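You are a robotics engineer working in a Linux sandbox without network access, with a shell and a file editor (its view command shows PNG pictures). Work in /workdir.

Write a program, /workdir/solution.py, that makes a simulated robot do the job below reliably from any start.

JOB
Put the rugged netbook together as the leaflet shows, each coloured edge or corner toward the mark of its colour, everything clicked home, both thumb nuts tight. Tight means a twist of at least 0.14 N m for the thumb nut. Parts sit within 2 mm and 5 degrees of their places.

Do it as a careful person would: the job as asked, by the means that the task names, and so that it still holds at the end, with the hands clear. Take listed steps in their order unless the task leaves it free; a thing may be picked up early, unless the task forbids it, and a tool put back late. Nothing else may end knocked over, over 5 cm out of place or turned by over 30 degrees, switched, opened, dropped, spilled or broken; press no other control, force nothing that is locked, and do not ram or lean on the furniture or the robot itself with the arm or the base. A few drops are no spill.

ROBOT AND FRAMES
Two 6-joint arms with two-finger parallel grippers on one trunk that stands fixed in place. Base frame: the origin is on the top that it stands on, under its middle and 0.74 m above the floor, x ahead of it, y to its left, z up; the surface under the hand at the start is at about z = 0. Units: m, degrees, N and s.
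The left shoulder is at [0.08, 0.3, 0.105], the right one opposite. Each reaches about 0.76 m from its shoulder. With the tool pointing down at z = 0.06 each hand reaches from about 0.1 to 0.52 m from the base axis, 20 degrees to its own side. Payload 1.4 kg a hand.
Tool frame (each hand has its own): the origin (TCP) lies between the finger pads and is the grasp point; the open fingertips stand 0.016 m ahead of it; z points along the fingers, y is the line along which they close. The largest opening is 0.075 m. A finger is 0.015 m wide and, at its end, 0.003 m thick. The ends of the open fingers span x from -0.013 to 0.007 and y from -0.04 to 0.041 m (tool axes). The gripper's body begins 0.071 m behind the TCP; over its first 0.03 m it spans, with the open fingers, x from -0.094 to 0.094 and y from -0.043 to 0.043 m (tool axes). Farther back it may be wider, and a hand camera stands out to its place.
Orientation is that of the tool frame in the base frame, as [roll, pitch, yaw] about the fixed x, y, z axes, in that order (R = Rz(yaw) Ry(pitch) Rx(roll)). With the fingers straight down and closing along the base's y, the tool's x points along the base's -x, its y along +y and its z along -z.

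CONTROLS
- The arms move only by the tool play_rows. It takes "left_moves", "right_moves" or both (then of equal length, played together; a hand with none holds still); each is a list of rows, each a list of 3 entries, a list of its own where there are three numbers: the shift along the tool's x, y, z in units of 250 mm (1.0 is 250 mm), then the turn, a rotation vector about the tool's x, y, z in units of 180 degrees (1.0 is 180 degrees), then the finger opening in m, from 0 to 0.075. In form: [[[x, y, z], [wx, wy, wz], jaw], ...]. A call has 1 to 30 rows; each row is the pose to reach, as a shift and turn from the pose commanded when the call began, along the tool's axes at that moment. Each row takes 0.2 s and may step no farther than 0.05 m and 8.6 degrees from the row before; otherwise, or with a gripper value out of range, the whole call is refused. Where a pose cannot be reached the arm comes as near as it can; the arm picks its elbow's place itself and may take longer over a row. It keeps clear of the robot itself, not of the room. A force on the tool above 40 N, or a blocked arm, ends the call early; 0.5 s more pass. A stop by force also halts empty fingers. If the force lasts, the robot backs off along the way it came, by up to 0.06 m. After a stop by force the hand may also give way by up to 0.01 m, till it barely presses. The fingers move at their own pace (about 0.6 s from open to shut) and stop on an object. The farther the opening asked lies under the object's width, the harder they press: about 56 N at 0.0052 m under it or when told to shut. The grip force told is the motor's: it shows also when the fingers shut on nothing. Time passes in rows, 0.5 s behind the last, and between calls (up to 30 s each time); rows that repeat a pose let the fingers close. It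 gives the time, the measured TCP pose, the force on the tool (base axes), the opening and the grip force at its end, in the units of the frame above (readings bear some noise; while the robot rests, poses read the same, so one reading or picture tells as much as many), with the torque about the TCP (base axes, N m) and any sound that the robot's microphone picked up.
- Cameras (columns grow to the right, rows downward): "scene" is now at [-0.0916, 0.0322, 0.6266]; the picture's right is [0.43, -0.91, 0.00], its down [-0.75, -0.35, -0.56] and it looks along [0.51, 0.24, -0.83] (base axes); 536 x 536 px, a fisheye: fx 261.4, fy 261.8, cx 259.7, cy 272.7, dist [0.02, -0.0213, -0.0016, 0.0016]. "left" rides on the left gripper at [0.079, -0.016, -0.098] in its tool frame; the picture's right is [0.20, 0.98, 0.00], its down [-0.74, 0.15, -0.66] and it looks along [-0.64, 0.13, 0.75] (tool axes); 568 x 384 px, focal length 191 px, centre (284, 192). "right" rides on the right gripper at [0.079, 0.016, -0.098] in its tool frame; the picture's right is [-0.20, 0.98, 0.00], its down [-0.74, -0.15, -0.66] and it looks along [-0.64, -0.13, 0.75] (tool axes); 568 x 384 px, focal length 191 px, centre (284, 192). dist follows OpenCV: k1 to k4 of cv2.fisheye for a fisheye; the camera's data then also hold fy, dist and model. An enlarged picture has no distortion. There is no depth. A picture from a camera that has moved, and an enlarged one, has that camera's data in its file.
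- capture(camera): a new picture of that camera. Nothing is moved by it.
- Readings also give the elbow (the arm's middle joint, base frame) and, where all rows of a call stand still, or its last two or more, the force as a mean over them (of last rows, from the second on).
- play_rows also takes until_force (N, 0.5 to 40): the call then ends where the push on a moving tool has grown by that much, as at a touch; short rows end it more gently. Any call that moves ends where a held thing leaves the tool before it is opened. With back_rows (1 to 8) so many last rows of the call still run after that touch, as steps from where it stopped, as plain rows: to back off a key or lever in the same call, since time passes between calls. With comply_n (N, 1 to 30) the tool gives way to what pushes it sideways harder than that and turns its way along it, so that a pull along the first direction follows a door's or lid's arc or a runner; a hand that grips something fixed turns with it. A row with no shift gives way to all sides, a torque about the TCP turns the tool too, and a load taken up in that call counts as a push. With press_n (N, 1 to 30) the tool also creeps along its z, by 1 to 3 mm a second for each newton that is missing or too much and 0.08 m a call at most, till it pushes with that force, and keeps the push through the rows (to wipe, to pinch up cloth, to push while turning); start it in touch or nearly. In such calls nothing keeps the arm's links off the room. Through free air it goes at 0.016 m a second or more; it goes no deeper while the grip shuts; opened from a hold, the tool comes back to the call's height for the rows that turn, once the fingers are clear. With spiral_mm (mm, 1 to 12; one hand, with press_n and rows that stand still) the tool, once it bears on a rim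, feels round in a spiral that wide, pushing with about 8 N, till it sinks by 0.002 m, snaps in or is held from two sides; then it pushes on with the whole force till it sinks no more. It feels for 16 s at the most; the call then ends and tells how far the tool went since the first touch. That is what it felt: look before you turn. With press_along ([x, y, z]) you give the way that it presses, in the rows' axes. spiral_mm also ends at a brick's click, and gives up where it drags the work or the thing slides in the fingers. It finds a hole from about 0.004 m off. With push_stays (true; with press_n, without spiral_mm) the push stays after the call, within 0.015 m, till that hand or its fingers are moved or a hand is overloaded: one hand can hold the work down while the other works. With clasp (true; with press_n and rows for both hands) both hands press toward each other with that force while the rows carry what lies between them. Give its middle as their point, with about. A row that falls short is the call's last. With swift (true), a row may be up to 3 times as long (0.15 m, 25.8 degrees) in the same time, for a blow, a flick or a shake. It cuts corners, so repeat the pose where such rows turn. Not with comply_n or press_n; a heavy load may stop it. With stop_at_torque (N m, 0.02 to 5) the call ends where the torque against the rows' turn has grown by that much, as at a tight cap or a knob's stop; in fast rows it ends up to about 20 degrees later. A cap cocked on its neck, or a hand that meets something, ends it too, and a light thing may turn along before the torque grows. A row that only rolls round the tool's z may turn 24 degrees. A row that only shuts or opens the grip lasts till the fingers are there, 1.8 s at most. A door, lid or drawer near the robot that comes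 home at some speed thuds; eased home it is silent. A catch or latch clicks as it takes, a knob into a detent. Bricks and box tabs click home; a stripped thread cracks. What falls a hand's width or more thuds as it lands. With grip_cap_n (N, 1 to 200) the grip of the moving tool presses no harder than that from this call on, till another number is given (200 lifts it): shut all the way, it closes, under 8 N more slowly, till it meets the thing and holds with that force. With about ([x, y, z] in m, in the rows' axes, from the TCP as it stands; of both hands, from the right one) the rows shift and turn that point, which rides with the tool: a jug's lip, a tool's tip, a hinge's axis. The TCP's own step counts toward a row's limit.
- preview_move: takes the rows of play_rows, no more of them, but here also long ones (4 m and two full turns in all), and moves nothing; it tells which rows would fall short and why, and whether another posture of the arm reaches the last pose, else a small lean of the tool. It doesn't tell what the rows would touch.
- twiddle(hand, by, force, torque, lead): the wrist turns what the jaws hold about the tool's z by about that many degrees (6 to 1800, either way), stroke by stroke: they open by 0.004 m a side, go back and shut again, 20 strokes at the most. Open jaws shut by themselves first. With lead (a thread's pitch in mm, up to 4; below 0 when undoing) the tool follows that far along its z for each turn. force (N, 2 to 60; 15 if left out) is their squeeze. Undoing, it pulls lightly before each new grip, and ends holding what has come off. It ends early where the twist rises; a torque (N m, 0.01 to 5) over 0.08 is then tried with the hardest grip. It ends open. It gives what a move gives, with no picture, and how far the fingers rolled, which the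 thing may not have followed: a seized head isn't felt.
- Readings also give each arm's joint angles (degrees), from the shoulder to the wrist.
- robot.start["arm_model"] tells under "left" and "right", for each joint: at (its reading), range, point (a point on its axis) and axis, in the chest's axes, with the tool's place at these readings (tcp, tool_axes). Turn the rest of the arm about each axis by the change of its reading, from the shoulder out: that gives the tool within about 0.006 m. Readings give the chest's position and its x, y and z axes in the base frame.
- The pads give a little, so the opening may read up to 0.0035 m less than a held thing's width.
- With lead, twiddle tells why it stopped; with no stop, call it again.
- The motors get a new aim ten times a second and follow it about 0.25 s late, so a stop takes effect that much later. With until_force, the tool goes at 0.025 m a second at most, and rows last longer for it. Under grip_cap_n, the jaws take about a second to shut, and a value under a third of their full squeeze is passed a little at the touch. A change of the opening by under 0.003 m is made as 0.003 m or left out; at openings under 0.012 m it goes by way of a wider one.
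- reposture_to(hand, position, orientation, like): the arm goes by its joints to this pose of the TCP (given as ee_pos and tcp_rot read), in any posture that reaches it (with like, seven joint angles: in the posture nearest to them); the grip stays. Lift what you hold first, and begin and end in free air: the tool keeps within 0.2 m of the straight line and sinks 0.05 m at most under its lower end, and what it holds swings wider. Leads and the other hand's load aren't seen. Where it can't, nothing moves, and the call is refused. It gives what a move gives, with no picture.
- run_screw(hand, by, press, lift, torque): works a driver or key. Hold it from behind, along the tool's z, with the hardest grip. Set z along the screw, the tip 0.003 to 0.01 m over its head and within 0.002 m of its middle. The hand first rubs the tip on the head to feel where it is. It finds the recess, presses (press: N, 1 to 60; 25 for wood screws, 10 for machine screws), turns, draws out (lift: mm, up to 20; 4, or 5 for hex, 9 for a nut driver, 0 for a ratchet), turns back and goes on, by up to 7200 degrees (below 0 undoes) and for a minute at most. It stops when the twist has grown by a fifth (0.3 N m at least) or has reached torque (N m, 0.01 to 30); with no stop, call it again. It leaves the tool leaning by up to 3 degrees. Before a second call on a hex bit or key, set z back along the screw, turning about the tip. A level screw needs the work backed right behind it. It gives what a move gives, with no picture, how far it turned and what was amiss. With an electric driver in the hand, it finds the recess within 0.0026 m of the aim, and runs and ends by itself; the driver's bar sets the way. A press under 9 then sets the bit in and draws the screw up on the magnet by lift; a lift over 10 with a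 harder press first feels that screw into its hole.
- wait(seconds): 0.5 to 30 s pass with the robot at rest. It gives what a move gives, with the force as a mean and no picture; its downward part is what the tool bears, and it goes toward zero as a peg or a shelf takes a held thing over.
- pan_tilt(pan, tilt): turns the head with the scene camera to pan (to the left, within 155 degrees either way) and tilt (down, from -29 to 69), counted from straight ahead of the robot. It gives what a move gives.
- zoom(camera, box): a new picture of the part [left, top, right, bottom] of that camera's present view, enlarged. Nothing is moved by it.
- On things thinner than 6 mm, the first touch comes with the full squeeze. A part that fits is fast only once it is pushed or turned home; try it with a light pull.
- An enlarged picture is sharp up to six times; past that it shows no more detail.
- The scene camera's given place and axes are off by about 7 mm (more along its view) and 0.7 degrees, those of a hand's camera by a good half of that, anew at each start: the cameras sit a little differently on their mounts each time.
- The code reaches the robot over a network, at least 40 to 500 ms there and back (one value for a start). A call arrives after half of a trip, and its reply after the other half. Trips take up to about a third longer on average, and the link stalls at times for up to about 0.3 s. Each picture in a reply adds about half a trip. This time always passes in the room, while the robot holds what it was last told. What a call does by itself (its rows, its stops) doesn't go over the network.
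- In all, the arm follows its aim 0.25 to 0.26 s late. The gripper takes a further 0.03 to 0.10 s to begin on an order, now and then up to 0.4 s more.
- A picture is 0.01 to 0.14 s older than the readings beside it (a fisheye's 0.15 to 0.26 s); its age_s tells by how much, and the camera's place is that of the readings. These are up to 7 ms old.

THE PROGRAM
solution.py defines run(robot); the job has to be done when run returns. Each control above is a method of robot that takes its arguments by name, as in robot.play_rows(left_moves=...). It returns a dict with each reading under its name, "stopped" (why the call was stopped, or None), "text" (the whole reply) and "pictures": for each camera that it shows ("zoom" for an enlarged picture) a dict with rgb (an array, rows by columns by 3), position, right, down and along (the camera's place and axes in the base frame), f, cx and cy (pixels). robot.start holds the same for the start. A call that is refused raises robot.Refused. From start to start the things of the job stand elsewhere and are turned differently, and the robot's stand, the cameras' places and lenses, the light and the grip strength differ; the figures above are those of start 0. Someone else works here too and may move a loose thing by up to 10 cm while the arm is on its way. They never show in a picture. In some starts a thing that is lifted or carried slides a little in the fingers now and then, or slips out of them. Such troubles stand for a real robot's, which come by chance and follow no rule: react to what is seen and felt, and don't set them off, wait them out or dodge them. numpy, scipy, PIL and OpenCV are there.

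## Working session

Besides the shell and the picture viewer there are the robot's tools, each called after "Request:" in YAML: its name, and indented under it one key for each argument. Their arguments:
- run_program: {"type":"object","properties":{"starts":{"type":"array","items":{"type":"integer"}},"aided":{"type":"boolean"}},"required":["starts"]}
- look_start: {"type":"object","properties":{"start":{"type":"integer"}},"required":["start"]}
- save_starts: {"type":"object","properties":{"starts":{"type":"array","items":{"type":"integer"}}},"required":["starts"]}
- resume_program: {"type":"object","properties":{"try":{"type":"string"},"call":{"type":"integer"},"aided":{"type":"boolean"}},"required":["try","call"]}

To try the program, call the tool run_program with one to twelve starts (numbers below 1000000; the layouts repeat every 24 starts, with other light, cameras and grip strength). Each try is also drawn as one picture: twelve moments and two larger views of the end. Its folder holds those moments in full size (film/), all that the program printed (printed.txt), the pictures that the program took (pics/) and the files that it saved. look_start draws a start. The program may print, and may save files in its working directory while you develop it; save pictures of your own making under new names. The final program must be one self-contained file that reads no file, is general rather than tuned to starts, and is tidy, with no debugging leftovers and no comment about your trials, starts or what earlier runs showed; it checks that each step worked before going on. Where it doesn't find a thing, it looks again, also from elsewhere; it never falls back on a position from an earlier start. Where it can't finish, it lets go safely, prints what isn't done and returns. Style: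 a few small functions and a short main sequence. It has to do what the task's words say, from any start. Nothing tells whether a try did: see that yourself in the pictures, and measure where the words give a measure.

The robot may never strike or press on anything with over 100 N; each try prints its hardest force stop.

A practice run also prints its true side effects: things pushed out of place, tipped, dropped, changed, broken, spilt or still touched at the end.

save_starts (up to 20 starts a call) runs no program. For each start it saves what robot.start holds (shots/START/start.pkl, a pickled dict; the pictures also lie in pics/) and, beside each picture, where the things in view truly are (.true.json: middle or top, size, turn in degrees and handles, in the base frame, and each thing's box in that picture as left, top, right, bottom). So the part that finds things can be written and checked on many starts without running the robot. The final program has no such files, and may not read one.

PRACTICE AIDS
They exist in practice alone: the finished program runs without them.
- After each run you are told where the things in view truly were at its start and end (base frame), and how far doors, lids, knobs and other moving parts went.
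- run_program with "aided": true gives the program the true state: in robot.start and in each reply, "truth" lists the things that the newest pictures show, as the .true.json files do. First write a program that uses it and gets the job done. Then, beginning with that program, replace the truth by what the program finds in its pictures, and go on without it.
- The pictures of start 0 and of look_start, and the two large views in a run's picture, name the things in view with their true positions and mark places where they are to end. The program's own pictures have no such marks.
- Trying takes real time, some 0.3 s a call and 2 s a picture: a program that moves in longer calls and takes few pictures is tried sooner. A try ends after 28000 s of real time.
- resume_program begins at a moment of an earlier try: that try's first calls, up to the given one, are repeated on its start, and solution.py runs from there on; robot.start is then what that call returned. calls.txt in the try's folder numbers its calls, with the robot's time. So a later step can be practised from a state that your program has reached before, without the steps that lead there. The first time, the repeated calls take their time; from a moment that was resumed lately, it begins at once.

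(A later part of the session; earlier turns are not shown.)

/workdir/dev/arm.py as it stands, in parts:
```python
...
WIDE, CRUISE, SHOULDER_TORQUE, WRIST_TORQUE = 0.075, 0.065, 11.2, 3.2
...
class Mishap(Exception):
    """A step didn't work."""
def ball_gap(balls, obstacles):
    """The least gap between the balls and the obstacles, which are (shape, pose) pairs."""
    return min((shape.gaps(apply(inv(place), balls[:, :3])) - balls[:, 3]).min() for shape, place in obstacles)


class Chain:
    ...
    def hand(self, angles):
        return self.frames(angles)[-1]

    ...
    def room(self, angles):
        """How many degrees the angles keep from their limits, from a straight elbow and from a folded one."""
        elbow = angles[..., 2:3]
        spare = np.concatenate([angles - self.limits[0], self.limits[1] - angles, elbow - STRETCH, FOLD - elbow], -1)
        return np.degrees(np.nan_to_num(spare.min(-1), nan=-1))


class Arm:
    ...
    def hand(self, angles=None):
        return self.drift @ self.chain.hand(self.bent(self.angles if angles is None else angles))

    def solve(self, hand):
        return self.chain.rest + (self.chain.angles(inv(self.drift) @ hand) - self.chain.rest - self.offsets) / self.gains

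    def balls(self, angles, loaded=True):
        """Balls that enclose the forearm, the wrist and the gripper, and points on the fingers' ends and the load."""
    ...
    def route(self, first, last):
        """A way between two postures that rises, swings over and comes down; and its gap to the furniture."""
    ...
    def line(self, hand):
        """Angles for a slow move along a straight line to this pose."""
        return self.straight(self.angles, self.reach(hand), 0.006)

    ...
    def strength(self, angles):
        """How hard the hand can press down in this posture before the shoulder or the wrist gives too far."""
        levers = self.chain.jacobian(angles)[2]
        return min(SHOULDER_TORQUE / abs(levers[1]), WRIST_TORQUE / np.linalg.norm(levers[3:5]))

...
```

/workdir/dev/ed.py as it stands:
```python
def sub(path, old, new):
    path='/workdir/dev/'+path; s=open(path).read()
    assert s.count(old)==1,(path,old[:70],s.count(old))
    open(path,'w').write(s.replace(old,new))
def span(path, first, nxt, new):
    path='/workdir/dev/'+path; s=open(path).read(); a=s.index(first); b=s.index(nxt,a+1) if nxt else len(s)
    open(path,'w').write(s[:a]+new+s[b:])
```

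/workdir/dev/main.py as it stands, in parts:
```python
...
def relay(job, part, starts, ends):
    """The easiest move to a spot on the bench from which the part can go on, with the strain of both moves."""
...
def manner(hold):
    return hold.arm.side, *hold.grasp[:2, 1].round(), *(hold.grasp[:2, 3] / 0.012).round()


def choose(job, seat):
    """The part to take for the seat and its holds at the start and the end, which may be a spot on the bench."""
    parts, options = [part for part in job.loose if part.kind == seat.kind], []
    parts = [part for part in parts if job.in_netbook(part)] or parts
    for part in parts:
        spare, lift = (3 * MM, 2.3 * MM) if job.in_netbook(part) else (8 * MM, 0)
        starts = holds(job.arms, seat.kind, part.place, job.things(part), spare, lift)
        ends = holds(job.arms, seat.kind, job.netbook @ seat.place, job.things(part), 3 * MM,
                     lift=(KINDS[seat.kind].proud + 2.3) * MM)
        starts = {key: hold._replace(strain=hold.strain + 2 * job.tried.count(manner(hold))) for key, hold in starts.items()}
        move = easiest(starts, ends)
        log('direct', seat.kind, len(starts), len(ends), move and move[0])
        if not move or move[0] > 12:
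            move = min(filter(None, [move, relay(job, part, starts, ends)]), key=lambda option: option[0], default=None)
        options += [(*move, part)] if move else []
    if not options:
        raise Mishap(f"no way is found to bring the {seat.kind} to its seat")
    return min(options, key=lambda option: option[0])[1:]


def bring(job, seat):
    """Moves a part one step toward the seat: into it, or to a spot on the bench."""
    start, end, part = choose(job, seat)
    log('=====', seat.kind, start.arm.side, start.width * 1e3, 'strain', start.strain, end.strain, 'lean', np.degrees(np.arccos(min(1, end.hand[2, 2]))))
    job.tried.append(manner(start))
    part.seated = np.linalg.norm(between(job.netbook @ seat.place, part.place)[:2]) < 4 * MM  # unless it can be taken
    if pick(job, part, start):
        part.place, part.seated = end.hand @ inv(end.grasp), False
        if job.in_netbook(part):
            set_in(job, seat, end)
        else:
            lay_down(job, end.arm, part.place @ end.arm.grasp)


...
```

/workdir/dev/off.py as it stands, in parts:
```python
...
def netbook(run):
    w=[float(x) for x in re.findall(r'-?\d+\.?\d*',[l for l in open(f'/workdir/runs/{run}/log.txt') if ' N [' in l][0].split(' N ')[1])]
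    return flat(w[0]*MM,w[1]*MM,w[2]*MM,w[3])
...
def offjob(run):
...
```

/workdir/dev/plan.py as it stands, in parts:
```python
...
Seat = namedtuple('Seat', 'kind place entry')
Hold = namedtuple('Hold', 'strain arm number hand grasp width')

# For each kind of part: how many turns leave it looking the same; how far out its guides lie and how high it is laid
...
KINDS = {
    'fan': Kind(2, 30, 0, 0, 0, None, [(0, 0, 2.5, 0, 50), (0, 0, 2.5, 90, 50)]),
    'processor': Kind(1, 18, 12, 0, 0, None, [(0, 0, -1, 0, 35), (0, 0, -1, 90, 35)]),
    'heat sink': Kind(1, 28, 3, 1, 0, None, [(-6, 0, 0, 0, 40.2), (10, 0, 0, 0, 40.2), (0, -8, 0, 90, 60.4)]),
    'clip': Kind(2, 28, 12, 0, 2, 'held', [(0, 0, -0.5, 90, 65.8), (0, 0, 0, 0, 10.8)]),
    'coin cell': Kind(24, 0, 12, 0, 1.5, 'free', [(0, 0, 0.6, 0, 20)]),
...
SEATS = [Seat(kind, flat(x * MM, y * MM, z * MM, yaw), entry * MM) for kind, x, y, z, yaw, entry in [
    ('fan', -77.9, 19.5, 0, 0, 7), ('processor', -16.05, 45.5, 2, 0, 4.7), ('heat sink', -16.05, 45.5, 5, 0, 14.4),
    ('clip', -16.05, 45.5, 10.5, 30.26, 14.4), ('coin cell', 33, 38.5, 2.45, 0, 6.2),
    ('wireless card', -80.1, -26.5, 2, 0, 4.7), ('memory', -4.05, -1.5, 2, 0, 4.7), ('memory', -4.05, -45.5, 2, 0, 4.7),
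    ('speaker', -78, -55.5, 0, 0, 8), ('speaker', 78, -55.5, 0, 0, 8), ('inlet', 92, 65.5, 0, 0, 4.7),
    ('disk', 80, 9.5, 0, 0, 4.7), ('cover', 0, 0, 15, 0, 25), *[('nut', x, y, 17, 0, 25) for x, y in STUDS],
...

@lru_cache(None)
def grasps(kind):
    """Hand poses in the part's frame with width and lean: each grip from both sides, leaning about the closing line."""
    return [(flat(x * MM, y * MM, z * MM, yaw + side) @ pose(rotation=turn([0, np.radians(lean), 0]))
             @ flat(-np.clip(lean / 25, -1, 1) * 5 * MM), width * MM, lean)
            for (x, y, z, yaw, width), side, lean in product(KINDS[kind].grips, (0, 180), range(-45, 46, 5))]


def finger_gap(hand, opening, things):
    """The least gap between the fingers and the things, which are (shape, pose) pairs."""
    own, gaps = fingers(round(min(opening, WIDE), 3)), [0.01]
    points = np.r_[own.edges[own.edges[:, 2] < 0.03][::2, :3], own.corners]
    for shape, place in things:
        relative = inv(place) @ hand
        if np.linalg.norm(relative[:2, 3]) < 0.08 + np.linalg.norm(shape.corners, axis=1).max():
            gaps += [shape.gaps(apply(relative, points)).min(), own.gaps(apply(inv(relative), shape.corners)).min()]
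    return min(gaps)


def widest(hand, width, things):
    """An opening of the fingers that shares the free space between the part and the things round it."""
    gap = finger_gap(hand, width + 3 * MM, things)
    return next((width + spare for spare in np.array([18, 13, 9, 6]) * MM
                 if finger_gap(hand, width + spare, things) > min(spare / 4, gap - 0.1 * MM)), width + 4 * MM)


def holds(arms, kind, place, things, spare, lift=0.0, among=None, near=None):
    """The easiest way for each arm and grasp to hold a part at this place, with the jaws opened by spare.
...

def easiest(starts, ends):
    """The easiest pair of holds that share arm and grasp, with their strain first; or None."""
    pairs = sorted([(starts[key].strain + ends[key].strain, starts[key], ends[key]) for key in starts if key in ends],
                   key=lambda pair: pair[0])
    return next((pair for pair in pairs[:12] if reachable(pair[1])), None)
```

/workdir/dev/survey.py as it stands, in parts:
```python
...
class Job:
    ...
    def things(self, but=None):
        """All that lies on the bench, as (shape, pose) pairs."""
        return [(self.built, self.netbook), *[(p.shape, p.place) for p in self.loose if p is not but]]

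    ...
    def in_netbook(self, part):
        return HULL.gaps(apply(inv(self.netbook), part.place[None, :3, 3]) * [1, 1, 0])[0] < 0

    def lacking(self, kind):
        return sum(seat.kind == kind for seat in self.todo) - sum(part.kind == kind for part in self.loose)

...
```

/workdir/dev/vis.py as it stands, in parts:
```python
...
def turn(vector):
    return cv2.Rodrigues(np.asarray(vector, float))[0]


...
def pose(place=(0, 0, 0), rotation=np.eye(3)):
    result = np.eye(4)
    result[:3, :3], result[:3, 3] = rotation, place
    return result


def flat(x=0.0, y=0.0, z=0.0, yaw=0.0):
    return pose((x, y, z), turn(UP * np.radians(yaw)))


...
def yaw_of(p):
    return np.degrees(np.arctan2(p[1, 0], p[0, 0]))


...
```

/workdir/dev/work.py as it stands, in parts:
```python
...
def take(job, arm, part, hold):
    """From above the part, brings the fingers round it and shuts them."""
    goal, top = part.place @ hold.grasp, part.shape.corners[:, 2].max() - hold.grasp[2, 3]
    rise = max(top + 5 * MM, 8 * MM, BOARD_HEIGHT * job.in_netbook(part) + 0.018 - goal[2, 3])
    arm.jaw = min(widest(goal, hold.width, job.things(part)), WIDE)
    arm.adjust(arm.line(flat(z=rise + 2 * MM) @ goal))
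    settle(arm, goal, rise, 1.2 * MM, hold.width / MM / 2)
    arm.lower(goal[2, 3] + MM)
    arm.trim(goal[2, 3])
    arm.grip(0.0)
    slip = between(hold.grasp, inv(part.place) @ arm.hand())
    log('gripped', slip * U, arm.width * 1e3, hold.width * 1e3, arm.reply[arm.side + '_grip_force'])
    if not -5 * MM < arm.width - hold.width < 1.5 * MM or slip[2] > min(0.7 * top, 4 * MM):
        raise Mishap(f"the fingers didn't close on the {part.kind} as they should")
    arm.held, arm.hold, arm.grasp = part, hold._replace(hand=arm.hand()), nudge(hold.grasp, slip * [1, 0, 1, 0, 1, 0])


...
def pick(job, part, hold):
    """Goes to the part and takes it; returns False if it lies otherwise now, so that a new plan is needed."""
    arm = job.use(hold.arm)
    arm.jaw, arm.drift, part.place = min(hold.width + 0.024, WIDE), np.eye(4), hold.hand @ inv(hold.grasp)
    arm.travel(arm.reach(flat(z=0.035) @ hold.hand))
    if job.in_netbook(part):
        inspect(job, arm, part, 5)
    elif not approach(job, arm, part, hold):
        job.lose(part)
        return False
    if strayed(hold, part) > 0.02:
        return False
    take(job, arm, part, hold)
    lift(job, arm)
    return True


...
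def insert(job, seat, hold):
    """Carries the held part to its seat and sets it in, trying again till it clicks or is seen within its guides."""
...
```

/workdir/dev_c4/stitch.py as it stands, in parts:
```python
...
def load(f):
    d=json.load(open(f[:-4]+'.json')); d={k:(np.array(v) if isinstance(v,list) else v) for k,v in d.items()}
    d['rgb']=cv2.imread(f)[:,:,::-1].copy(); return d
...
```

```bash
cd /workdir && cat dev/vis.py
```

```text
from collections import namedtuple
from contextlib import suppress
from functools import lru_cache
from itertools import accumulate, product

import cv2
import numpy as np
from scipy.spatial.transform import Rotation

MM = 0.001
UP = np.array([0.0, 0.0, 1.0])


# ---------------------------------------------------------------- poses (4 x 4 matrices)

def turn(vector):
    return cv2.Rodrigues(np.asarray(vector, float))[0]


def turn_of(matrix):
    return Rotation.from_matrix(matrix[:3, :3]).as_rotvec()


def pose(place=(0, 0, 0), rotation=np.eye(3)):
    result = np.eye(4)
    result[:3, :3], result[:3, 3] = rotation, place
    return result


def flat(x=0.0, y=0.0, z=0.0, yaw=0.0):
    return pose((x, y, z), turn(UP * np.radians(yaw)))


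def inv(p):
    return pose(-p[:3, :3].T @ p[:3, 3], p[:3, :3].T)


def apply(p, points):
    return np.asarray(points) @ p[:3, :3].T + p[:3, 3]


def nudge(p, step):
    """The pose moved by a shift and a turn along its own axes."""
    return p @ pose(step[:3], turn(step[3:]))


def between(a, b):
    """The step that nudges pose a to pose b."""
    d = inv(a) @ b
    return np.r_[d[:3, 3], turn_of(d)]


def yaw_of(p):
    return np.degrees(np.arctan2(p[1, 0], p[0, 0]))


def unit(v):
    return v / (np.linalg.norm(v, axis=-1, keepdims=True) + 1e-12)


def spread(mm, degrees):
    """Standard deviations of a pose along and about its own axes."""
    return np.r_[np.broadcast_to(mm, 3) * MM, np.radians(np.broadcast_to(degrees, 3))]


# ---------------------------------------------------------------- shapes made of convex blocks (given in mm)

def block(lower, upper, low, high, colour, traced=True):
    """A convex block between two level polygons. The edges of traced blocks are looked for in pictures."""
    rings = [np.c_[np.array(ring, float), np.full(len(ring), z)] * MM for ring, z in ((lower, low), (upper, high))]
    return *rings, np.array(colour, float), traced


def prism(corners, low, high, colour, traced=True):
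    return block(corners, corners, low, high, colour, traced)


def oblong(x0, x1, y0, y1):
    return np.array([[x0, y0], [x1, y0], [x1, y1], [x0, y1]])


def slab(x0, x1, y0, y1, low, high, colour, traced=True):
    return prism(oblong(x0, x1, y0, y1), low, high, colour, traced)


def box(x, y, width, depth, low, high, colour, traced=True):
    return slab(x - width / 2, x + width / 2, y - depth / 2, y + depth / 2, low, high, colour, traced)


def disc(x, y, width, low, high, colour, traced=True, depth=None):
    angles = np.arange(20) * np.pi / 10
    radii = np.array([width, depth or width]) / 2 * 1.008
    return prism(np.c_[np.cos(angles), np.sin(angles)] * radii + [x, y], low, high, colour, traced)


class Shape:
    """Convex blocks, kept as bounding planes and as points along their edges."""

    def __init__(self, blocks, spacing=1.5 * MM):
        self.blocks = blocks
        planes, colours, edges, self.first = [], [], [], []
        for lower, upper, colour, traced in blocks:
            low, high = lower[0, 2], upper[0, 2]
            along_lower, along_upper = np.roll(lower, -1, 0) - lower, np.roll(upper, -1, 0) - upper
            out = unit(np.cross(along_lower, upper - lower))
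            self.first.append(len(planes))
            planes += [[0, 0, 1, high], [0, 0, -1, -low], *np.c_[out, (out * lower).sum(1)]]
            colours += [colour] + [0.6 * colour] * (len(lower) + 1)
            for i in range(len(lower) if traced else 0):
                lines = [(upper[i], along_upper[i], UP, out[i], 0)]
                if high - low > 0.6 * MM:
                    lines += [(lower[i], along_lower[i], -UP, out[i], 0),
                              (lower[i], upper[i] - lower[i], out[i - 1], out[i], len(lower) > 8)]
                for origin, run, one, other, smooth in lines:
                    count = max(1, int(np.linalg.norm(run) / spacing))
                    points = origin + np.arange(1, count + 1)[:, None] / (count + 1) * run
                    edges.append(np.c_[points, np.tile([*unit(run), *one, *other, smooth], (count, 1))])
        self.planes, self.colours = np.array(planes, np.float32), np.array(colours)
        self.owner = np.searchsorted(self.first, np.arange(len(planes)), 'right') - 1
        self.edges = np.concatenate([np.zeros((0, 13)), *edges])
        self.corners = np.concatenate([ring for b in blocks for ring in b[:2]])

    def cast(self, eye, rays):
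        """How far each ray runs to the shape, and the colour that it meets."""
        facing = rays.astype(np.float32) @ self.planes[:, :3].T
        facing[facing == 0] = 1e-9
        reach = (self.planes[:, 3] - self.planes[:, :3] @ eye.astype(np.float32)) / facing
        entries = np.where(facing < 0, reach, -np.inf)
        enter = np.maximum.reduceat(entries, self.first, axis=1)
        leave = np.minimum.reduceat(np.where(facing > 0, reach, np.inf), self.first, axis=1)
        enter[(enter > leave) | (enter < 0)] = np.inf
        nearest = enter.argmin(1)
        face = np.where(self.owner == nearest[:, None], entries, -np.inf).argmax(1)
        return enter.min(1), self.colours[face]

    def gaps(self, points):
        """About how far each point lies from the shape; below zero inside it."""
        beyond = points.astype(np.float32) @ self.planes[:, :3].T - self.planes[:, 3]
        return np.maximum.reduceat(beyond, self.first, axis=1).min(1)


# ---------------------------------------------------------------- fitting a shape to pictures

class View:
    """One picture without distortion. Points are given in the camera's frame."""

    def __init__(self, picture):
        self.f, self.centre = picture['f'], np.array([picture['cx'], picture['cy']]) - 0.5
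        self.rgb = cv2.GaussianBlur(picture['rgb'].astype(np.float32), (0, 0), 0.6)
        self.size = np.array(self.rgb.shape[1::-1])
        axes = np.array([picture['right'], picture['down'], picture['along']]).T
        self.told = pose(picture['position'], Rotation.from_matrix(axes).as_matrix())

    def pixels(self, points):
        return self.f * points[..., :2] / np.maximum(points[..., 2:], 1e-3) + self.centre

    def rays(self, pixels):
        return np.c_[(pixels - self.centre) / self.f, np.ones(len(pixels))]

    def holds(self, pixels, margin=2):
        return ((pixels > margin) & (pixels < self.size - 1 - margin)).all(-1)

    def colours(self, pixels):
        grid = pixels.reshape(len(pixels), -1, 2).astype(np.float32)
        found = cv2.remap(self.rgb, grid, None, cv2.INTER_LINEAR, borderMode=cv2.BORDER_REPLICATE)
        return found.reshape(*pixels.shape[:-1], 3)


def trace(scene, rays, backdrop):
    """Depth and colour along camera rays; scene lists (shape, pose in the camera's frame)."""
    depth, colour = np.full(len(rays), np.inf), np.tile(np.array(backdrop, float), (len(rays), 1))
    for shape, place in scene:
        reach, met = shape.cast(inv(place)[:3, 3], rays @ place[:3, :3])
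        nearer = reach < depth
        depth[nearer], colour[nearer] = reach[nearer], met[nearer]
    return depth, colour


def expected_edges(view, shape, place, others, most=700):
    """The edge points that the view should show: their indices, normals and changes of colour."""
    edges = shape.edges
    sight = inv(place)[:3, 3] - edges[:, :3]
    one, other = (sight * edges[:, 6:9]).sum(1) > 0, (sight * edges[:, 9:12]).sum(1) > 0
    points = apply(place, edges[:, :3])
    pixels = view.pixels(points)
    index = np.flatnonzero(np.where(edges[:, 12] > 0, one != other, one | other) & view.holds(pixels, 4))
    index = np.random.default_rng(0).permutation(index)[:3 * most]
    points, pixels = points[index], pixels[index]
    ahead = view.pixels(points + 1e-4 * edges[index, 3:6] @ place[:3, :3].T)
    normals = unit(ahead - pixels)[:, ::-1] * [1, -1]
    rays = view.rays(np.r_[pixels, pixels + 1.2 * normals, pixels - 1.2 * normals])
    depth, colour = trace([(shape, place), *others], rays, (np.nan,) * 3)
    depth, colour = depth.reshape(3, -1), colour.reshape(3, -1, 3)
    change = colour[1] - colour[2]
    known = ~np.isnan(change[:, 0])
    shown = (depth[0] > points[:, 2] - 0.4 * MM) & (depth[1:].min(0) > points[:, 2] - 6 * MM)
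    keep = np.flatnonzero(shown & (~known | (np.linalg.norm(change, axis=1) > 14)))[:most]
    return index[keep], normals[keep], change[keep]


def edge_strength(view, pixels, normals, change, reach):
    """How well the picture shows each expected edge, at half-pixel steps along its normal."""
    steps = np.arange(-2 * reach - 2, 2 * reach + 3) / 2
    line = pixels[:, None] + steps[:, None] * normals[:, None]
    side = (normals[:, ::-1] * [1.2, -1.2])[:, None]
    profile = view.colours(line - side) + view.colours(line) + view.colours(line + side)
    slope = (profile[:, 4:] - profile[:, :-4]) / 3
    size = np.linalg.norm(slope, axis=2)
    agree = np.maximum((slope * unit(np.nan_to_num(change))[:, None]).sum(2), 0)
    return steps[2:-2], np.where(np.isnan(change[:, :1]), size, agree ** 2 / (size + 1e-6))


def edge_candidates(view, pixels, normals, change, reach, count=3):
    """Offsets along the normals of the clearest edges, and a weight for each."""
    steps, strength = edge_strength(view, pixels, normals, change, reach)
    before, here, after = strength[:, :-2], strength[:, 1:-1], strength[:, 2:]
    peaks = np.where((here >= before) & (here > after) & (here > 4), here, 0)
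    offsets = steps[1:-1] + 0.25 * (before - after) / np.minimum(before - 2 * here + after, -1e-6)
    best = np.argsort(-peaks, 1)[:, :count]
    peaks, offsets = np.take_along_axis(peaks, best, 1), np.take_along_axis(offsets, best, 1)
    weights = peaks / (peaks + 15) * peaks / (peaks[:, :1] + 1e-6)
    return np.where(peaks > 0, offsets, 0), weights


def edge_slopes(view, place, points, normals):
    """How each edge point moves along its normal, in pixels, when the pose is nudged."""
    seen = apply(place, points)
    slope = np.c_[normals, -(normals * seen[:, :2]).sum(1) / seen[:, 2]] * view.f / seen[:, 2:]
    slope = slope @ place[:3, :3]
    return np.c_[slope, np.cross(points, slope)]


def fit(view, shape, guess, doubt, others, reaches, start=None):
    """Fits the shape's pose in the camera's frame to its edges in the view.

    doubt gives the standard deviations of the guess, reaches how far to look in each round (mm).
    Returns the pose, the share of the expected edges that were found and the pose's covariance.
    """
    place, prior = guess if start is None else start, np.diag(doubt ** -2.0)
    share, information = 0.0, prior
    for reach in reaches:
        index, normals, change = expected_edges(view, shape, place, others)
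        if len(index) < 12:
            return place, 0.0, np.diag(doubt ** 2)
        points = shape.edges[index, :3]
        seen, slopes = apply(place, points), edge_slopes(view, place, points, normals)
        span = max(2, int(round(reach * MM * view.f / np.median(seen[:, 2]))))
        offsets, weights = edge_candidates(view, view.pixels(seen), normals, change, span)
        step, back = np.zeros(6), between(place, guess)
        for scale in np.maximum(np.geomspace(0.6, 0.15, 8) * span, 0.8):
            misses = offsets - (slopes @ step)[:, None]
            belief = weights / (1 + (misses / scale) ** 2) ** 2
            pick = belief.argmax(1)[:, None]
            weight = np.take_along_axis(belief, pick, 1)[:, 0] / (4 * scale ** 2)
            information = prior + (slopes.T * weight) @ slopes
            target = np.take_along_axis(offsets, pick, 1)[:, 0]
            step = np.linalg.solve(information, prior @ back + slopes.T @ (weight * target))
        place = nudge(place, step)
        share = np.mean(((np.abs(misses) < 1.3) & (weights > 0.1)).any(1))
    return place, share, np.linalg.inv(information)


def best_fit(view, shape, guess, doubt, others, reaches, tries, enough=0.85):
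    """Fits from the guess and then, till enough edges are found, from other poses within the doubt."""
    steps, fits = np.random.default_rng(0).uniform(-1.5, 1.5, (tries, 6)) * doubt, []
    for step in [np.zeros(6), *steps]:
        found = fit(view, shape, guess, doubt, others, reaches, nudge(guess, step))
        fits.append((found[1] - 0.02 * np.linalg.norm(between(guess, found[0]) / doubt), found))
        if found[1] > enough:
            break
    return max(fits, key=lambda pair: pair[0])[1]


# ---------------------------------------------------------------- searching for a shape on the bench

BLUE, PINK, UNKNOWN = (68, 95, 122), (160, 115, 121), (np.nan,) * 3


def tones(rgb):
    """Two measures of hue and one of brightness, all zero for the blue bench mat."""
    red, green, blue = np.moveaxis(np.log((np.asarray(rgb, np.float32) + 8) / (np.array(BLUE, np.float32) + 8)), -1, 0)
    return np.stack([red - green, blue - green, 0.1 * (red + 2 * green + blue)], -1)


def near_hue(found, colour, width):
    return np.linalg.norm((found - tones(colour))[..., :2], axis=-1) < width


def balanced(rgb, valid):
    """The tones without the camera's colour cast, going by the blue mat or else by the pink one."""
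    found = tones(rgb)
    blue, pink = valid & near_hue(found, BLUE, 0.16), valid & near_hue(found, PINK, 0.13)
    if blue.sum() > 0.3 * pink.sum():
        return found - np.median(found[blue], 0)
    return found - np.median(found[pink], 0) + tones(PINK) if pink.any() else found


def plane_grid(place, half, step, height):
    """A grid of points at the given height over a pose; rows run along its y, columns along its x."""
    count = np.ceil(np.broadcast_to(half, 2) / step).astype(int)
    x, y = np.meshgrid(np.arange(-count[0], count[0] + 1) * step, np.arange(-count[1], count[1] + 1) * step)
    return apply(place, np.stack([x, y, np.full(x.shape, height)], -1))


def rectify(view, grid, others):
    """At the grid's points: how the view differs from what lies beneath them, the tones of that, and which are seen."""
    pixels, sparse, size = view.pixels(grid), grid[1::3, 1::3], grid.shape[1::-1]
    depth, colour = trace(others, sparse.reshape(-1, 3), BLUE)
    clear = ((depth > 1 - 0.008 / sparse[..., 2].ravel()) & ~np.isnan(colour[:, 0])).reshape(sparse.shape[:2]).astype(np.uint8)
    valid = view.holds(pixels) & (grid[..., 2] > 0.01) & (cv2.resize(clear, size) > 0)
    beneath = cv2.resize(np.nan_to_num(tones(colour)).reshape(sparse.shape), size) * valid[..., None]
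    found = balanced(view.colours(pixels), valid)
    found *= 1 - np.exp(-(np.linalg.norm((found - tones(PINK))[..., :2], axis=-1, keepdims=True) / 0.14) ** 4)
    return found * valid[..., None] - beneath, beneath, valid


def likeness(found, beneath, valid, shape, place, grid, margin):
    """For each shift over the rectified picture: how much it looks like the shape does from the camera."""
    def slide(picture, pattern):
        return cv2.matchTemplate(picture.astype(np.float32), pattern, cv2.TM_CCORR)

    depth, colour = trace([(shape, place)], grid.reshape(-1, 3), BLUE)
    body = np.isfinite(depth).reshape(grid.shape[:2]).astype(np.float32)
    mask = cv2.dilate(body, cv2.getStructuringElement(cv2.MORPH_ELLIPSE, (2 * margin + 1,) * 2))
    wanted, body = (cv2.GaussianBlur(image, (0, 0), 0.7) for image in (tones(colour).reshape(grid.shape), body))
    power = (wanted ** 2).sum(2)
    seen, agreement = slide(valid, power), slide(found, wanted)
    scale = slide((found ** 2).sum(2), mask) + seen + 0.4 * (power.sum() - seen)
    if beneath.any():
        agreement -= slide((found * beneath).sum(2), body)
        scale += slide((beneath ** 2).sum(2), body ** 2) - 2 * slide(beneath, wanted * body[..., None])
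    return 2 * agreement / (scale + 0.02 * power.sum())


def edge_maps(rgb):
    """For each of twelve directions: how clearly the picture shows an edge that runs that way."""
    maps = []
    for angle in np.radians(range(0, 180, 15)):
        y, x = np.mgrid[-6:7, -6:7]
        along, across = x * np.cos(angle) + y * np.sin(angle), y * np.cos(angle) - x * np.sin(angle)
        kernel = across * np.exp(-along ** 2 / 18 - across ** 2 / 1.5)
        maps.append(np.linalg.norm(cv2.filter2D(rgb, -1, kernel / np.abs(kernel).sum()), axis=2))
    maps = np.maximum(maps - 0.6 * np.roll(maps, 6, 0), 0)
    return np.array([cv2.dilate(strength / (strength + 4), np.ones((3, 3))) for strength in maps.astype(np.float32)])


def outlined(maps, shape, place, yaw, step, shifts):
    """For each shift over the rectified picture: how clearly the upper edges of the turned shape show."""
    edges = shape.edges[shape.edges[:, 8] > 0.9]
    edges, eye, top = edges[::len(edges) // 120 + 1], inv(place)[:3, 3], shape.corners[:, 2].max()
    points = apply(flat(yaw=yaw), edges[:, :3])
    cells = (eye + (points - eye) * (top - eye[2]) / (points[:, 2:] - eye[2])) / step + maps.shape[1] // 2 - shifts
    ways = np.round((np.degrees(np.arctan2(edges[:, 4], edges[:, 3])) + yaw) / 15).astype(int) % 12
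    size = 2 * shifts + 1
    return sum(maps[way, y:y + size, x:x + size] for way, (x, y, _) in zip(ways, cells.round().astype(int))) / len(ways)


def search(view, shape, guess, radius, yaws, others, by_edges=False):
    """The likeliest of the shape's poses that lie level with the guess and within radius of it: (likeness, pose)."""
    extent = np.linalg.norm(shape.corners[:, :2], axis=1).max()
    step, top = max(extent / 36, 0.5 * MM, radius / 100, guess[2, 3] / view.f), shape.corners[:, 2].max()
    margin, shifts = int(round(3 * MM / step)) + 1, int(radius / step)
    grid = plane_grid(guess, extent + top + margin * step, step, top)
    wide = plane_grid(guess, (len(grid) // 2 + shifts - 0.1) * step, step, top)
    rectified = rectify(view, wide, others)
    scores = np.array([likeness(*rectified, shape, guess @ flat(yaw=yaw), grid, margin) for yaw in yaws])
    if by_edges:
        maps = edge_maps(view.colours(view.pixels(wide))) * rectified[2]
        scores = np.clip(scores, 0, 0.7) * [outlined(maps, shape, guess, yaw, step, shifts) for yaw in yaws]
    k, row, column = np.unravel_index(scores.argmax(), scores.shape)
    return scores.max(), guess @ flat((column - shifts) * step, (row - shifts) * step, 0, yaws[k])
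```

```bash
cd /workdir && cat dev/off.py dev/t_choose.py dev/truth.py dev/ed.py; ls runs | tail -20; ls shots/0; python3 -c "
import json;print(json.dumps(json.load(open('shots/3/pics/000_scene.true.json')))[:1500])"
```

```text
from main import *
from tools import draw
import json,glob,re,pickle,os,sys
from PIL import Image
np.set_printoptions(precision=2,suppress=True,linewidth=200)
def pic(path):
    d=json.load(open(path[:-4]+'.json')); d['rgb']=np.array(Image.open(path).convert('RGB')); return d
_c={}
def rawpath(run,ov):
    if run not in _c: _c[run]={f:cv2.resize(cv2.imread(f)[::-1,::-1],(71,48),interpolation=cv2.INTER_AREA).mean(2).ravel() for f in glob.glob(f'/workdir/runs/{run}/pics/*.png')}
    o=cv2.resize(cv2.imread(glob.glob(f'/workdir/runs/{run}/ov/{ov:03d}_*.jpg')[0]),(71,48),interpolation=cv2.INTER_AREA).astype(float).mean(2).ravel()
    return max(_c[run],key=lambda f:np.corrcoef(_c[run][f]**.6,o)[0,1])
def netbook(run):
    w=[float(x) for x in re.findall(r'-?\d+\.?\d*',[l for l in open(f'/workdir/runs/{run}/log.txt') if ' N [' in l][0].split(' N ')[1])]
    return flat(w[0]*MM,w[1]*MM,w[2]*MM,w[3])
def view_net(run,ov):
    v=View(pic(rawpath(run,ov))); v.blind=[]; N=netbook(run)
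    best=max((fit(v,NETBOOK,inv(v.told)@N,spread(15,4),[],(10,8,6,4,2,1,1),inv(v.told)@N@flat(x,y,z)) for x,y,z in product((-.012,0,.012),(-.012,0,.012),(-.006,.006))),key=lambda f:f[1])
    return v,fit(v,NETBOOK,best[0],spread(15,4),[],(1,1,.6,.6))[0],best[1]
import truth,devlog,time
def offjob(run):
    st=int(run.split('start')[-1]); job=Job(truth.Fake(st%24)); job.netbook=netbook(run); V=[]
    for rgb,f,c,told,place in pickle.load(open(f'/workdir/runs/{run}/views.pkl','rb')):
        v=View.__new__(View); v.rgb,v.f,v.centre,v.told,v.place,v.blind=rgb.astype(np.float32),f,c,told,place,[]; v.size=np.array(rgb.shape[1::-1]); V.append(v)
    find_furniture(job,V); job.loose=[]
    for l in open(f'/workdir/runs/{run}/log.txt'):
        if ' PREPARED' in l or ' direct ' in l: break
        m=re.search(r' found ([a-z ]+) [\d.]+ \[(.*)\] (.*)',l)
        if m: job.loose.append(Part(m[1],flat(*np.array(m[2].split(),float)*MM,float(m[3]))))
    return job,V
from off import *
import sys
for run in sys.argv[1:]:
    job,V=offjob(run); t=time.time(); line=[]
    for seat in SEATS:
        try:
            a,b,part=choose(job,seat); end=b.hand@inv(b.grasp)
            direct=HULL.gaps(apply(inv(job.netbook),end[None,:3,3])*[1,1,0])[0]<0
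            line.append(f'{seat.kind[:4]}:{a.arm.side[0]}{"" if direct else "*"}{a.strain:.0f}+{b.strain:.0f}')
        except Mishap as e:
            line.append(seat.kind+':NONE'); part=next((p for p in job.loose if p.kind==seat.kind),None)
            if part is None: part=Part(seat.kind,np.eye(4)); job.loose.append(part)
        job.finish(seat,part)
    print(run,' '.join(line),'%.0fs'%(time.time()-t))
import sys; sys.path.insert(0,'/workdir/dev')
from shapes import *
import json,glob,pickle
NAMES={'processor':'processor','blower fan':'fan','copper heat sink':'heat sink','slim disk':'disk','charging inlet':'inlet','speaker':'speaker','service cover':'cover','spring clip':'clip','blue memory board':'memory','wireless card':'wireless card','coin cell':'coin cell','netbook battery':'battery','rubber foot':'foot','thumb nut':'nut'}
def convert(t):
    k=NAMES[t['name']]; c=t['centre']; z=max(t['foot_top_z'][0],0)
    P=flat(c[0],c[1],z,t['yaw'])
    if k=='clip': P=P@flat(yaw=30.26)
    if k=='heat sink': P=flat(c[0],c[1],max(c[2]-.003,0.),t['yaw'])@flat(.0363,.015)
    return k,P
def parts(st):
    T={}
    for f in glob.glob(f'/workdir/shots/{st%24}/pics/*.true.json'):
        for t in json.load(open(f))['things']: T[(t['name'],tuple(t['centre']))]=t
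    return [convert(t) for t in T.values()]
class Fake:
    def __init__(s,st): s.start=pickle.load(open(f'/workdir/shots/{st}/start.pkl','rb'))
def sub(path, old, new):
    path='/workdir/dev/'+path; s=open(path).read()
    assert s.count(old)==1,(path,old[:70],s.count(old))
    open(path,'w').write(s.replace(old,new))
def span(path, first, nxt, new):
    path='/workdir/dev/'+path; s=open(path).read(); a=s.index(first); b=s.index(nxt,a+1) if nxt else len(s)
    open(path,'w').write(s[:a]+new+s[b:])
020_start0
020_start1
020_start18
020_start8
021_start0
021_start1
021_start18
021_start8
022_start0
022_start1
022_start18
022_start8
023_start1
023_start18
023_start6
023_start8
024_start13
024_start3
024_start4
024_start8
pics
start.pkl
{"time_s": 0.0, "things": [{"name": "processor", "centre": [0.216, -0.066, 0.014], "size": [0.035, 0.035, 0.003], "yaw": 4.0, "tilt": 0, "foot_top_z": [0.012, 0.015], "box": [292, 335, 306, 347]}, {"name": "blower fan", "centre": [0.477, 0.242, 0.006], "size": [0.05, 0.05, 0.011], "yaw": -1.0, "tilt": 0, "foot_top_z": [0.0, 0.011], "box": [197, 255, 216, 269]}, {"name": "copper heat sink", "centre": [0.491, -0.322, 0.003], "size": [0.134, 0.071, 0.011], "yaw": 94.0, "tilt": 2, "foot_top_z": [-0.005, 0.011], "box": [355, 262, 394, 279]}, {"name": "slim disk", "centre": [0.093, 0.135, 0.005], "size": [0.054, 0.078, 0.009], "yaw": -62.0, "tilt": 0, "foot_top_z": [0.0, 0.009], "box": [202, 361, 232, 397]}, {"name": "charging inlet", "centre": [0.477, 0.138, 0.006], "size": [0.014, 0.016, 0.012], "yaw": 176.0, "tilt": 0, "foot_top_z": [0.0, 0.012]}, {"name": "speaker", "centre": [0.472, -0.022, 0.006], "size": [0.056, 0.016, 0.012], "yaw": -165.0, "tilt": 0, "foot_top_z": [0.0, 0.012], "box": [282, 260, 291, 275]}, {"name": "speaker", "centre":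 [0.588, -0.085, 0.006], "size": [0.056, 0.016, 0.012], "yaw": 114.0, "tilt": 0, "foot_top_z": [0.0, 0.012], "box": [297, 239, 313, 248]}, {"name": "service cover", "centre": [0.203, 0.516, 0.006], "size": [0.25, 0.164, 0.012], "yaw": 62.0, "tilt": 0, "foot_top_z": [0.0, 0.012], "box": [70, 287, 151, 372]}, {"name": "spring clip", "centre": [0.242, -0.249, 0.014], "size": [0.062, 0.043, 0.003], "yaw": -27.0, "tilt": 0, "foot_top_z": [0.012, 
```

```bash
cd /workdir/dev && cat > t_far.py <<'E'
from off import *
import plan
for run,kind,xy in [('024_start3','speaker',(.588,-.085)),('024_start4','fan',(.682,.312))]:
    job,V=offjob(run)
    print(run,'leaflet',job.furniture[2][1][:2,3],'net',job.netbook[:2,3])
    part=min([p for p in job.loose if p.kind==kind],key=lambda p:np.hypot(*(p.place[:2,3]-xy)))
    print(kind,part.place[:3,3],yaw_of(part.place))
    for arm in job.arms:
        rows=[]
        for (x,y,z,yaw,width),side,lean,skew in product(KINDS[kind].grips,(0,180),range(-70,71,5),(0,)):
            for k in range(KINDS[kind].turns):
                g=flat(x*MM,y*MM,z*MM,yaw+side+skew)@pose(rotation=turn([0,np.radians(lean),0]))@flat(-np.clip(lean/25,-1,1)*5*MM)
                h=part.place@flat(yaw=360*k/KINDS[kind].turns)@g
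                a=arm.solve(h); room=arm.chain.room(a)
                if room>0 and k==0:
                    b=arm.balls(a,False)[:-2]
                    per=[round(1e3*ball_gap(b[i:i+1],arm.furniture)) for i in range(len(b))]
                    rows.append((yaw,side,lean,round(room),per,round((b[:,2]-b[:,3]).min()*1e3)))
        print(arm.side); [print('  ',r) for r in rows]
E
python3 t_far.py
```

```text
024_start3 leaflet [0.52 0.2 ] net [0.28 0.15]
speaker [ 0.58 -0.07 -0.  ] 114.76999999999998
left
   (0, 180, -70, 51, [125, 180, 187, 130, 72, 5, -41, -49, -7, 4, -9, -7, 17, 12], -63)
   (0, 180, -65, 46, [126, 183, 188, 131, 74, 7, -41, -44, -6, 5, -21, -2, 16, 4], -51)
   (0, 180, -60, 39, [129, 189, 187, 131, 74, 8, -41, -40, -6, 6, -32, 3, 16, -4], -40)
   (0, 180, -55, 31, [136, 190, 182, 128, 74, 8, -42, -34, -5, 6, -34, 8, 16, -12], -28)
   (0, 180, -50, 20, [145, 183, 175, 123, 71, 8, -43, -29, -3, 6, -29, 11, 17, -15], -16)
   (0, 180, -45, 5, [159, 184, 163, 115, 68, 6, -44, -23, 3, 4, -25, 14, 18, -13], -4)
right
   (90, 180, -70, 27, [103, 112, 155, 182, 141, 73, 35, 31, 86, 73, 78, 102, 73, 92], -63)
   (90, 180, -65, 32, [105, 113, 160, 190, 139, 70, 31, 29, 84, 69, 79, 101, 74, 93], -51)
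   (90, 180, -60, 37, [105, 116, 166, 194, 136, 66, 28, 27, 81, 65, 79, 100, 74, 93], -40)
   (90, 180, -55, 43, [103, 122, 176, 189, 130, 61, 24, 24, 79, 60, 79, 98, 74, 93], -28)
   (90, 180, -50, 50, [99, 131, 188, 182, 123, 55, 20, 22, 76, 55, 79, 96, 73, 93], -16)
   (90, 180, -45, 55, [92, 143, 201, 172, 114, 48, 16, 19, 74, 49, 78, 93, 73, 92], -4)
   (90, 180, -40, 46, [96, 157, 215, 161, 103, 42, 12, 16, 71, 43, 77, 89, 72, 91], 7)
   (90, 180, -35, 36, [111, 173, 203, 147, 91, 35, 7, 13, 68, 37, 75, 86, 72, 90], 18)
   (90, 180, -30, 24, [128, 191, 185, 131, 77, 29, 3, 10, 64, 31, 73, 82, 71, 88], 23)
   (90, 180, -25, 5, [151, 196, 160, 111, 62, 22, -2, 7, 61, 25, 71, 77, 70, 87], 26)
024_start4 leaflet [0.54 0.05] net [0.29 0.05]
fan [ 0.68  0.32 -0.  ] -1.12
left
   (0, 0, -70, 44, [99, 148, 196, 147, 86, 13, -12, 49, -11, 6, 15, 26, 46, 47], -64)
   (0, 0, -65, 49, [98, 150, 202, 146, 83, 9, -12, 49, -11, 6, 15, 26, 46, 47], -52)
   (0, 0, -60, 54, [100, 155, 204, 141, 78, 4, -12, 49, -11, 5, 15, 26, 46, 47], -41)
   (0, 0, -55, 51, [105, 163, 197, 134, 72, 0, -13, 49, -11, 5, 15, 26, 46, 47], -29)
   (0, 0, -50, 42, [113, 173, 188, 125, 63, 0, -13, 49, -11, 5, 15, 26, 46, 47], -17)
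   (0, 0, -45, 32, [124, 186, 174, 113, 52, 0, -13, 49, -11, 5, 15, 26, 46, 47], -5)
   (0, 0, -40, 19, [139, 202, 157, 99, 40, 0, -13, 49, -11, 4, 15, 26, 46, 47], 6)
right
```

```bash
cd /workdir/dev && python3 t_choose.py 024_start3 024_start4 024_start8 024_start13 023_start1 023_start6 023_start18 022_start0; cd ..; grep -n "speaker" runs/024_start3/log.txt | grep -v cand | tail -30 | cut -c1-200
```

```text
024_start3 fan:l2+2 proc:l1+3 heat:r4+6 clip:r*2+1 coin:l3+4 wire:l2+3 memo:l2+3 memo:r3+5 spea:l4+6 spea:r7+7 inle:l2+3 disk:r2+3 cove:l1+1 nut:r2+4 nut:r3+2 batt:l1+3 foot:l2+3 foot:l2+2 foot:l4+4 foot:l*12+9 145s
024_start4 fan:NONE proc:l4+4 heat:r*4+4 clip:r2+6 coin:r2+5 wire:r2+5 memo:r1+3 memo:r2+3 spea:l2+3 spea:r3+3 inle:l*2+1 disk:l3+4 cove:l2+1 nut:r1+2 nut:r2+2 batt:l5+6 foot:l1+3 foot:l1+2 foot:r2+2 foot:l3+9 73s
024_start8 fan:l2+2 proc:l1+3 heat:l2+4 clip:r*2+2 coin:l3+4 wire:l2+3 memo:l2+3 memo:r3+5 spea:l3+4 spea:l4+2 inle:l*8+7 disk:l2+2 cove:l2+2 nut:r2+4 nut:r5+3 batt:l1+3 foot:l2+3 foot:l1+2 foot:l5+4 foot:l6+7 62s
024_start13 fan:l2+2 proc:l1+3 heat:l5+3 clip:l5+4 coin:l2+4 wire:l2+4 memo:l2+3 memo:l3+6 spea:l*2+2 spea:r2+3 inle:r2+4 disk:l2+2 cove:l1+1 nut:r2+4 nut:r2+3 batt:l1+3 foot:l2+4 foot:l2+2 foot:l5+6 foot:l7+5 59s
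023_start1 fan:l2+2 proc:l1+3 heat:r6+7 clip:l3+3 coin:l2+4 wire:l3+5 memo:l2+3 memo:r3+6 spea:r*6+3 spea:l2+2 inle:l*2+3 disk:l2+2 cover:NONE nut:r2+4 nut:r3+2 batt:l1+3 foot:l2+5 foot:l2+2 foot:l2+2 foot:l4+3 52s
023_start6 fan:l2+2 proc:r4+7 heat:r2+3 clip:r2+4 coin:r2+5 wire:r2+3 memo:r1+3 memo:r2+3 spea:r1+3 spea:r2+3 inle:r2+3 disk:r3+3 cove:l3+2 nut:r2+2 nut:r6+4 batt:l2+3 foot:l2+2 foot:l2+2 foot:l2+6 foot:l*6+2 44s
023_start18 fan:l7+7 proc:l1+3 heat:r4+7 clip:r*2+1 coin:l2+4 wire:l2+3 memo:l2+3 memo:r3+5 spea:l2+3 spea:r2+3 inle:l*2+2 disk:l2+2 cove:l1+1 nut:r2+4 nut:r2+2 batt:l2+3 foot:l2+4 foot:l1+2 foot:l2+3 foot:l2+4 70s
022_start0 fan:l2+2 proc:l2+3 heat:r3+7 clip:r*3+2 coin:r3+6 wire:l3+3 memo:l2+3 memo:r3+4 spea:l1+3 spea:l2+2 inle:l5+4 disk:l2+2 cove:l2+2 nut:r2+3 nut:r3+2 batt:l1+3 foot:l2+3 foot:l5+5 foot:r10+10 foot:NONE 69s
936:964/1267 search speaker 0.03 0.73
938:964/1268 locate speaker 0.50 [ 27.19 -25.16   4.21  -0.04  -0.02  -4.47] [495.24 -29.83   4.21]
939:964 TRUE speaker [475. -32.   8.] -170.0 tilt 90 [0.0, 0.016] mine [495.2 -29.8   4.2]
942:970/1273 search speaker 0.12 0.86
943:970/1273 locate speaker 0.90 [ 83.74 -66.04  -2.16  -0.24   0.06 103.53] [590.58 -77.61   2.1 ]
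944:970 TRUE speaker [588. -85.   6.] 114.0 tilt 0 [0.0, 0.012] mine [590.6 -77.6   2.1]
946:970/1274 direct speaker 0 46 None
947:970/1286 direct speaker 0 46 None
948:970/1296 MISHAP no way is found to bring the speaker to its seat
954:1003/1322 direct speaker 0 46 None
955:1003/1338 direct speaker 0 46 None
956:1003/1348 MISHAP no way is found to bring the speaker to its seat
959:1003/1372 direct speaker 0 46 None
960:1003/1387 direct speaker 0 46 None
961:1003/1402 MISHAP no way is found to bring the speaker to its seat
964:1003/1425 direct speaker 0 46 None
965:1003/1437 direct speaker 0 46 None
966:1003/1452 MISHAP no way is found to bring the speaker to its seat
969:1003/1477 direct speaker 0 46 None
970:1003/1489 direct speaker 0 46 None
971:1003/1500 MISHAP no way is found to bring the speaker to its seat
974:1003/1519 direct speaker 0 46 None
975:1003/1535 direct speaker 0 46 None
976:1003/1549 MISHAP no way is found to bring the speaker to its seat
979:1003/1575 direct speaker 0 46 None
980:1003/1592 direct speaker 0 46 None
981:1003/1604 MISHAP no way is found to bring the speaker to its seat
984:1003/1627 direct speaker 0 46 None
985:1003/1643 direct speaker 0 46 None
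986:1003/1658 MISHAP no way is found to bring the speaker to its seat
```

```bash
cd /workdir/dev && mkdir -p ../backup/c11a && cp *.py ../backup/c11a/ && cat > /tmp/e.py <<'E'
import sys; sys.path.insert(0,'/workdir/dev')
from ed import *
span('plan.py','@lru_cache(None)\ndef grasps','def finger_gap','''@lru_cache(None)
def grasps(kind):
    """Hand poses in the part's frame with width, lean and skew.

    Each grip is taken from both sides and leans about the closing line. Skewed ones only serve to fetch a part nearer.
    """
    return [(flat(x * MM, y * MM, z * MM, yaw + side + skew) @ pose(rotation=turn([0, np.radians(lean), 0]))
             @ flat(-np.clip(lean / 25, -1, 1) * 5 * MM), width * MM, lean, np.radians(abs(skew)))
            for (x, y, z, yaw, width), side, lean, skew in product(KINDS[kind].grips, (0, 180), range(-45, 46, 5), SKEWS)
            if not skew or KINDS[kind].turns < 3 and width < 55]


''')
sub('plan.py',"Hold = namedtuple('Hold', 'strain arm number hand grasp width')\n","Hold = namedtuple('Hold', 'strain arm number hand grasp width slack')\nSKEWS = (0, -12, 12, -24, 24)\n")
span('plan.py','def holds(','def easiest','''def holds(arms, kind, place, things, spare, lift=0.0, among=None, near=None, awkward=False):
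    """The easiest way for each arm and grasp to hold a part at this place, with the jaws opened by spare.

    In the netbook, where the fingers may have to stay higher, lift tells by how much. Awkward holds may be skewed and
    may use up the margin that is otherwise kept round the furniture.
    """
    found, turns, leeway = {}, KINDS[kind].turns, 0.015 * awkward
    places = np.array([place @ flat(yaw=360 * k / turns) for k in range(turns)])
    for arm, (number, (grasp, width, lean, skew)) in product(arms, enumerate(grasps(kind))):
        if (arm.side, number) not in among if among is not None else skew and not awkward:
            continue
        hands, slack = places @ grasp, width / np.cos(skew) - width + 0.016 * np.tan(skew)
        angles = arm.solve(hands)
        room = np.minimum(arm.chain.room(angles), arm.chain.room(arm.solve(flat(z=0.02) @ hands)) + 2)
        strains = 6 / np.maximum(room, 1) + (lean / 15) ** 2 + np.maximum(0.8 - angles[:, 2], 0) * 4 + 8 * skew
        if near:
            strains += np.abs(angles - arm.angles).max(1) if arm is near else 2
        for k in sorted(np.flatnonzero(room > 3), key=strains.__getitem__):
            balls = arm.balls(angles[k], loaded=False)[:-2]
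            space = min(ball_gap(balls, arm.furniture), (balls[:, 2] - balls[:, 3]).min() - leeway)
            gap = finger_gap(flat(z=lift) @ hands[k], width + slack + spare, things) if space > -leeway else 0
            if gap > 0.2 * MM and ball_gap(balls[balls[:, 3] > 0.01], things) > -5 * MM:
                crowding = 12 * MM / (gap + 2 * MM) + (0.01 / (space + 0.004) if space > 0 else 2.5 - space / MM)
                weakness = max(30 - arm.strength(angles[k]), 0) / 1.5 * (lift > 0 and KINDS[kind].push == 'held')
                found[arm.side, number] = Hold(strains[k] + crowding + weakness, arm, number, hands[k], grasp, width, slack)
                break
    return found


def reachable(hold):
    """Whether there is a way to the hold that is no tighter than the hold itself."""
    arm, angles = hold.arm, hold.arm.solve(hold.hand)
    return arm.route(arm.ready, angles)[0] > min(ball_gap(arm.balls(angles, loaded=False), arm.furniture), 0) - 2 * MM


''')
span('main.py','def choose(','def bring(','''def best_move(job, seat, part, awkward):
    """The easiest move for this part, as its strain and the holds at its start and its end; or None."""
    spare, lift = (3 * MM, 2.3 * MM) if job.in_netbook(part) else (8 * MM, 0)
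    starts = holds(job.arms, seat.kind, part.place, job.things(part), spare / (1 + awkward), lift, awkward=awkward)
    starts = {key: hold._replace(strain=hold.strain + 2 * job.tried.count(manner(hold))) for key, hold in starts.items()}
    ends = holds(job.arms, seat.kind, job.netbook @ seat.place, job.things(part), 3 * MM,
                 lift=(KINDS[seat.kind].proud + 2.3) * MM)
    move = easiest(starts, ends)
    log('direct', seat.kind, len(starts), len(ends), move and move[0])
    if starts and (not move or move[0] > 12):
        move = min(filter(None, [move, relay(job, part, starts, ends)]), key=lambda option: option[0], default=None)
    return move


def choose(job, seat):
    """The part to take for the seat and its holds at the start and the end, which may be a spot on the bench."""
    parts = [part for part in job.loose if part.kind == seat.kind]
    parts = [part for part in parts if job.in_netbook(part)] or parts
    for awkward in (False, True):
        if options := [(*move, part) for part in parts if (move := best_move(job, seat, part, awkward))]:
            return min(options, key=lambda option: option[0])[1:]
    raise Mishap(f"no way is found to bring the {seat.kind} to its seat")


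''')
sub('work.py',"arm.jaw = min(widest(goal, hold.width, job.things(part)), WIDE)","arm.jaw = min(widest(goal, hold.width + hold.slack, job.things(part)), WIDE)")
sub('work.py',"if not -5 * MM < arm.width - hold.width < 1.5 * MM or","if not -5 * MM < arm.width - hold.width < 1.5 * MM + hold.slack or")
sub('work.py',"min(hold.width + 0.024, WIDE)","min(hold.width + hold.slack + 0.024, WIDE)")
E
python3 /tmp/e.py && cat > t_far.py <<'E'
from off import *
import plan
for run in sys.argv[1:]:
    job,V=offjob(run); st=int(run.split('start')[-1])
    print(run,[ (k,job.lacking(k)) for k in SHAPES if job.lacking(k)], 'truth extra',[(k,P[:2,3]) for k,P in truth.parts(st) if job.lacking(k)])
job,V=offjob('024_start4'); t=time.time()
a,b,part=choose(job,SEATS[0]); print(a.arm.side,a.strain,b.strain,grasps('fan')[a.number][1:],ball_gap(a.arm.balls(a.arm.solve(a.hand)),job.furniture),(b.hand@inv(b.grasp))[:3,3],time.time()-t)
E
python3 t_far.py 023_start1 022_start0
```

```text
023_start1 [('cover', 1)] truth extra [('cover', array([0.1 , 0.55]))]
022_start0 [('foot', 1)] truth extra [('foot', array([0.32, 0.34])), ('foot', array([0.66, 0.4 ]))]
left 24.76011070236754 10.723410452636507 (0.05, -40, np.float64(0.0)) -0.013212048530578613 [0.3  0.13 0.02] 25.34168577194214
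```

```bash
cd /workdir/dev && cat > t_far.py <<'E'
from off import *
job,V=offjob('024_start4'); t=time.time()
part=[p for p in job.loose if p.kind=='fan'][0]
st=holds(job.arms,'fan',part.place,job.things(part),4*MM,awkward=True)
for k,h in st.items(): print(k,round(h.strain,1),grasps('fan')[h.number][1:],round(1e3*ball_gap(h.arm.balls(h.arm.solve(h.hand)),job.furniture)),round(1e3*h.arm.route(h.arm.ready,h.arm.solve(h.hand))[0]),h.arm.chain.room(h.arm.solve(h.hand)))
E
python3 t_far.py
```

```text
('left', 5) 24.8 (0.05, -40, np.float64(0.0)) -13 -15 19.375646913676327
('left', 6) 22.2 (0.05, -40, np.float64(0.20943951023931956)) -6 -7 16.43381698008694
('left', 8) 25.6 (0.05, -40, np.float64(0.4188790204786391)) 2 0 8.147020950649443
('left', 100) 24.8 (0.05, -40, np.float64(0.0)) -13 -15 19.375646913676327
('left', 101) 22.2 (0.05, -40, np.float64(0.20943951023931956)) -6 -7 16.43381698008694
('left', 103) 25.6 (0.05, -40, np.float64(0.4188790204786391)) 2 0 8.147020950649328
```

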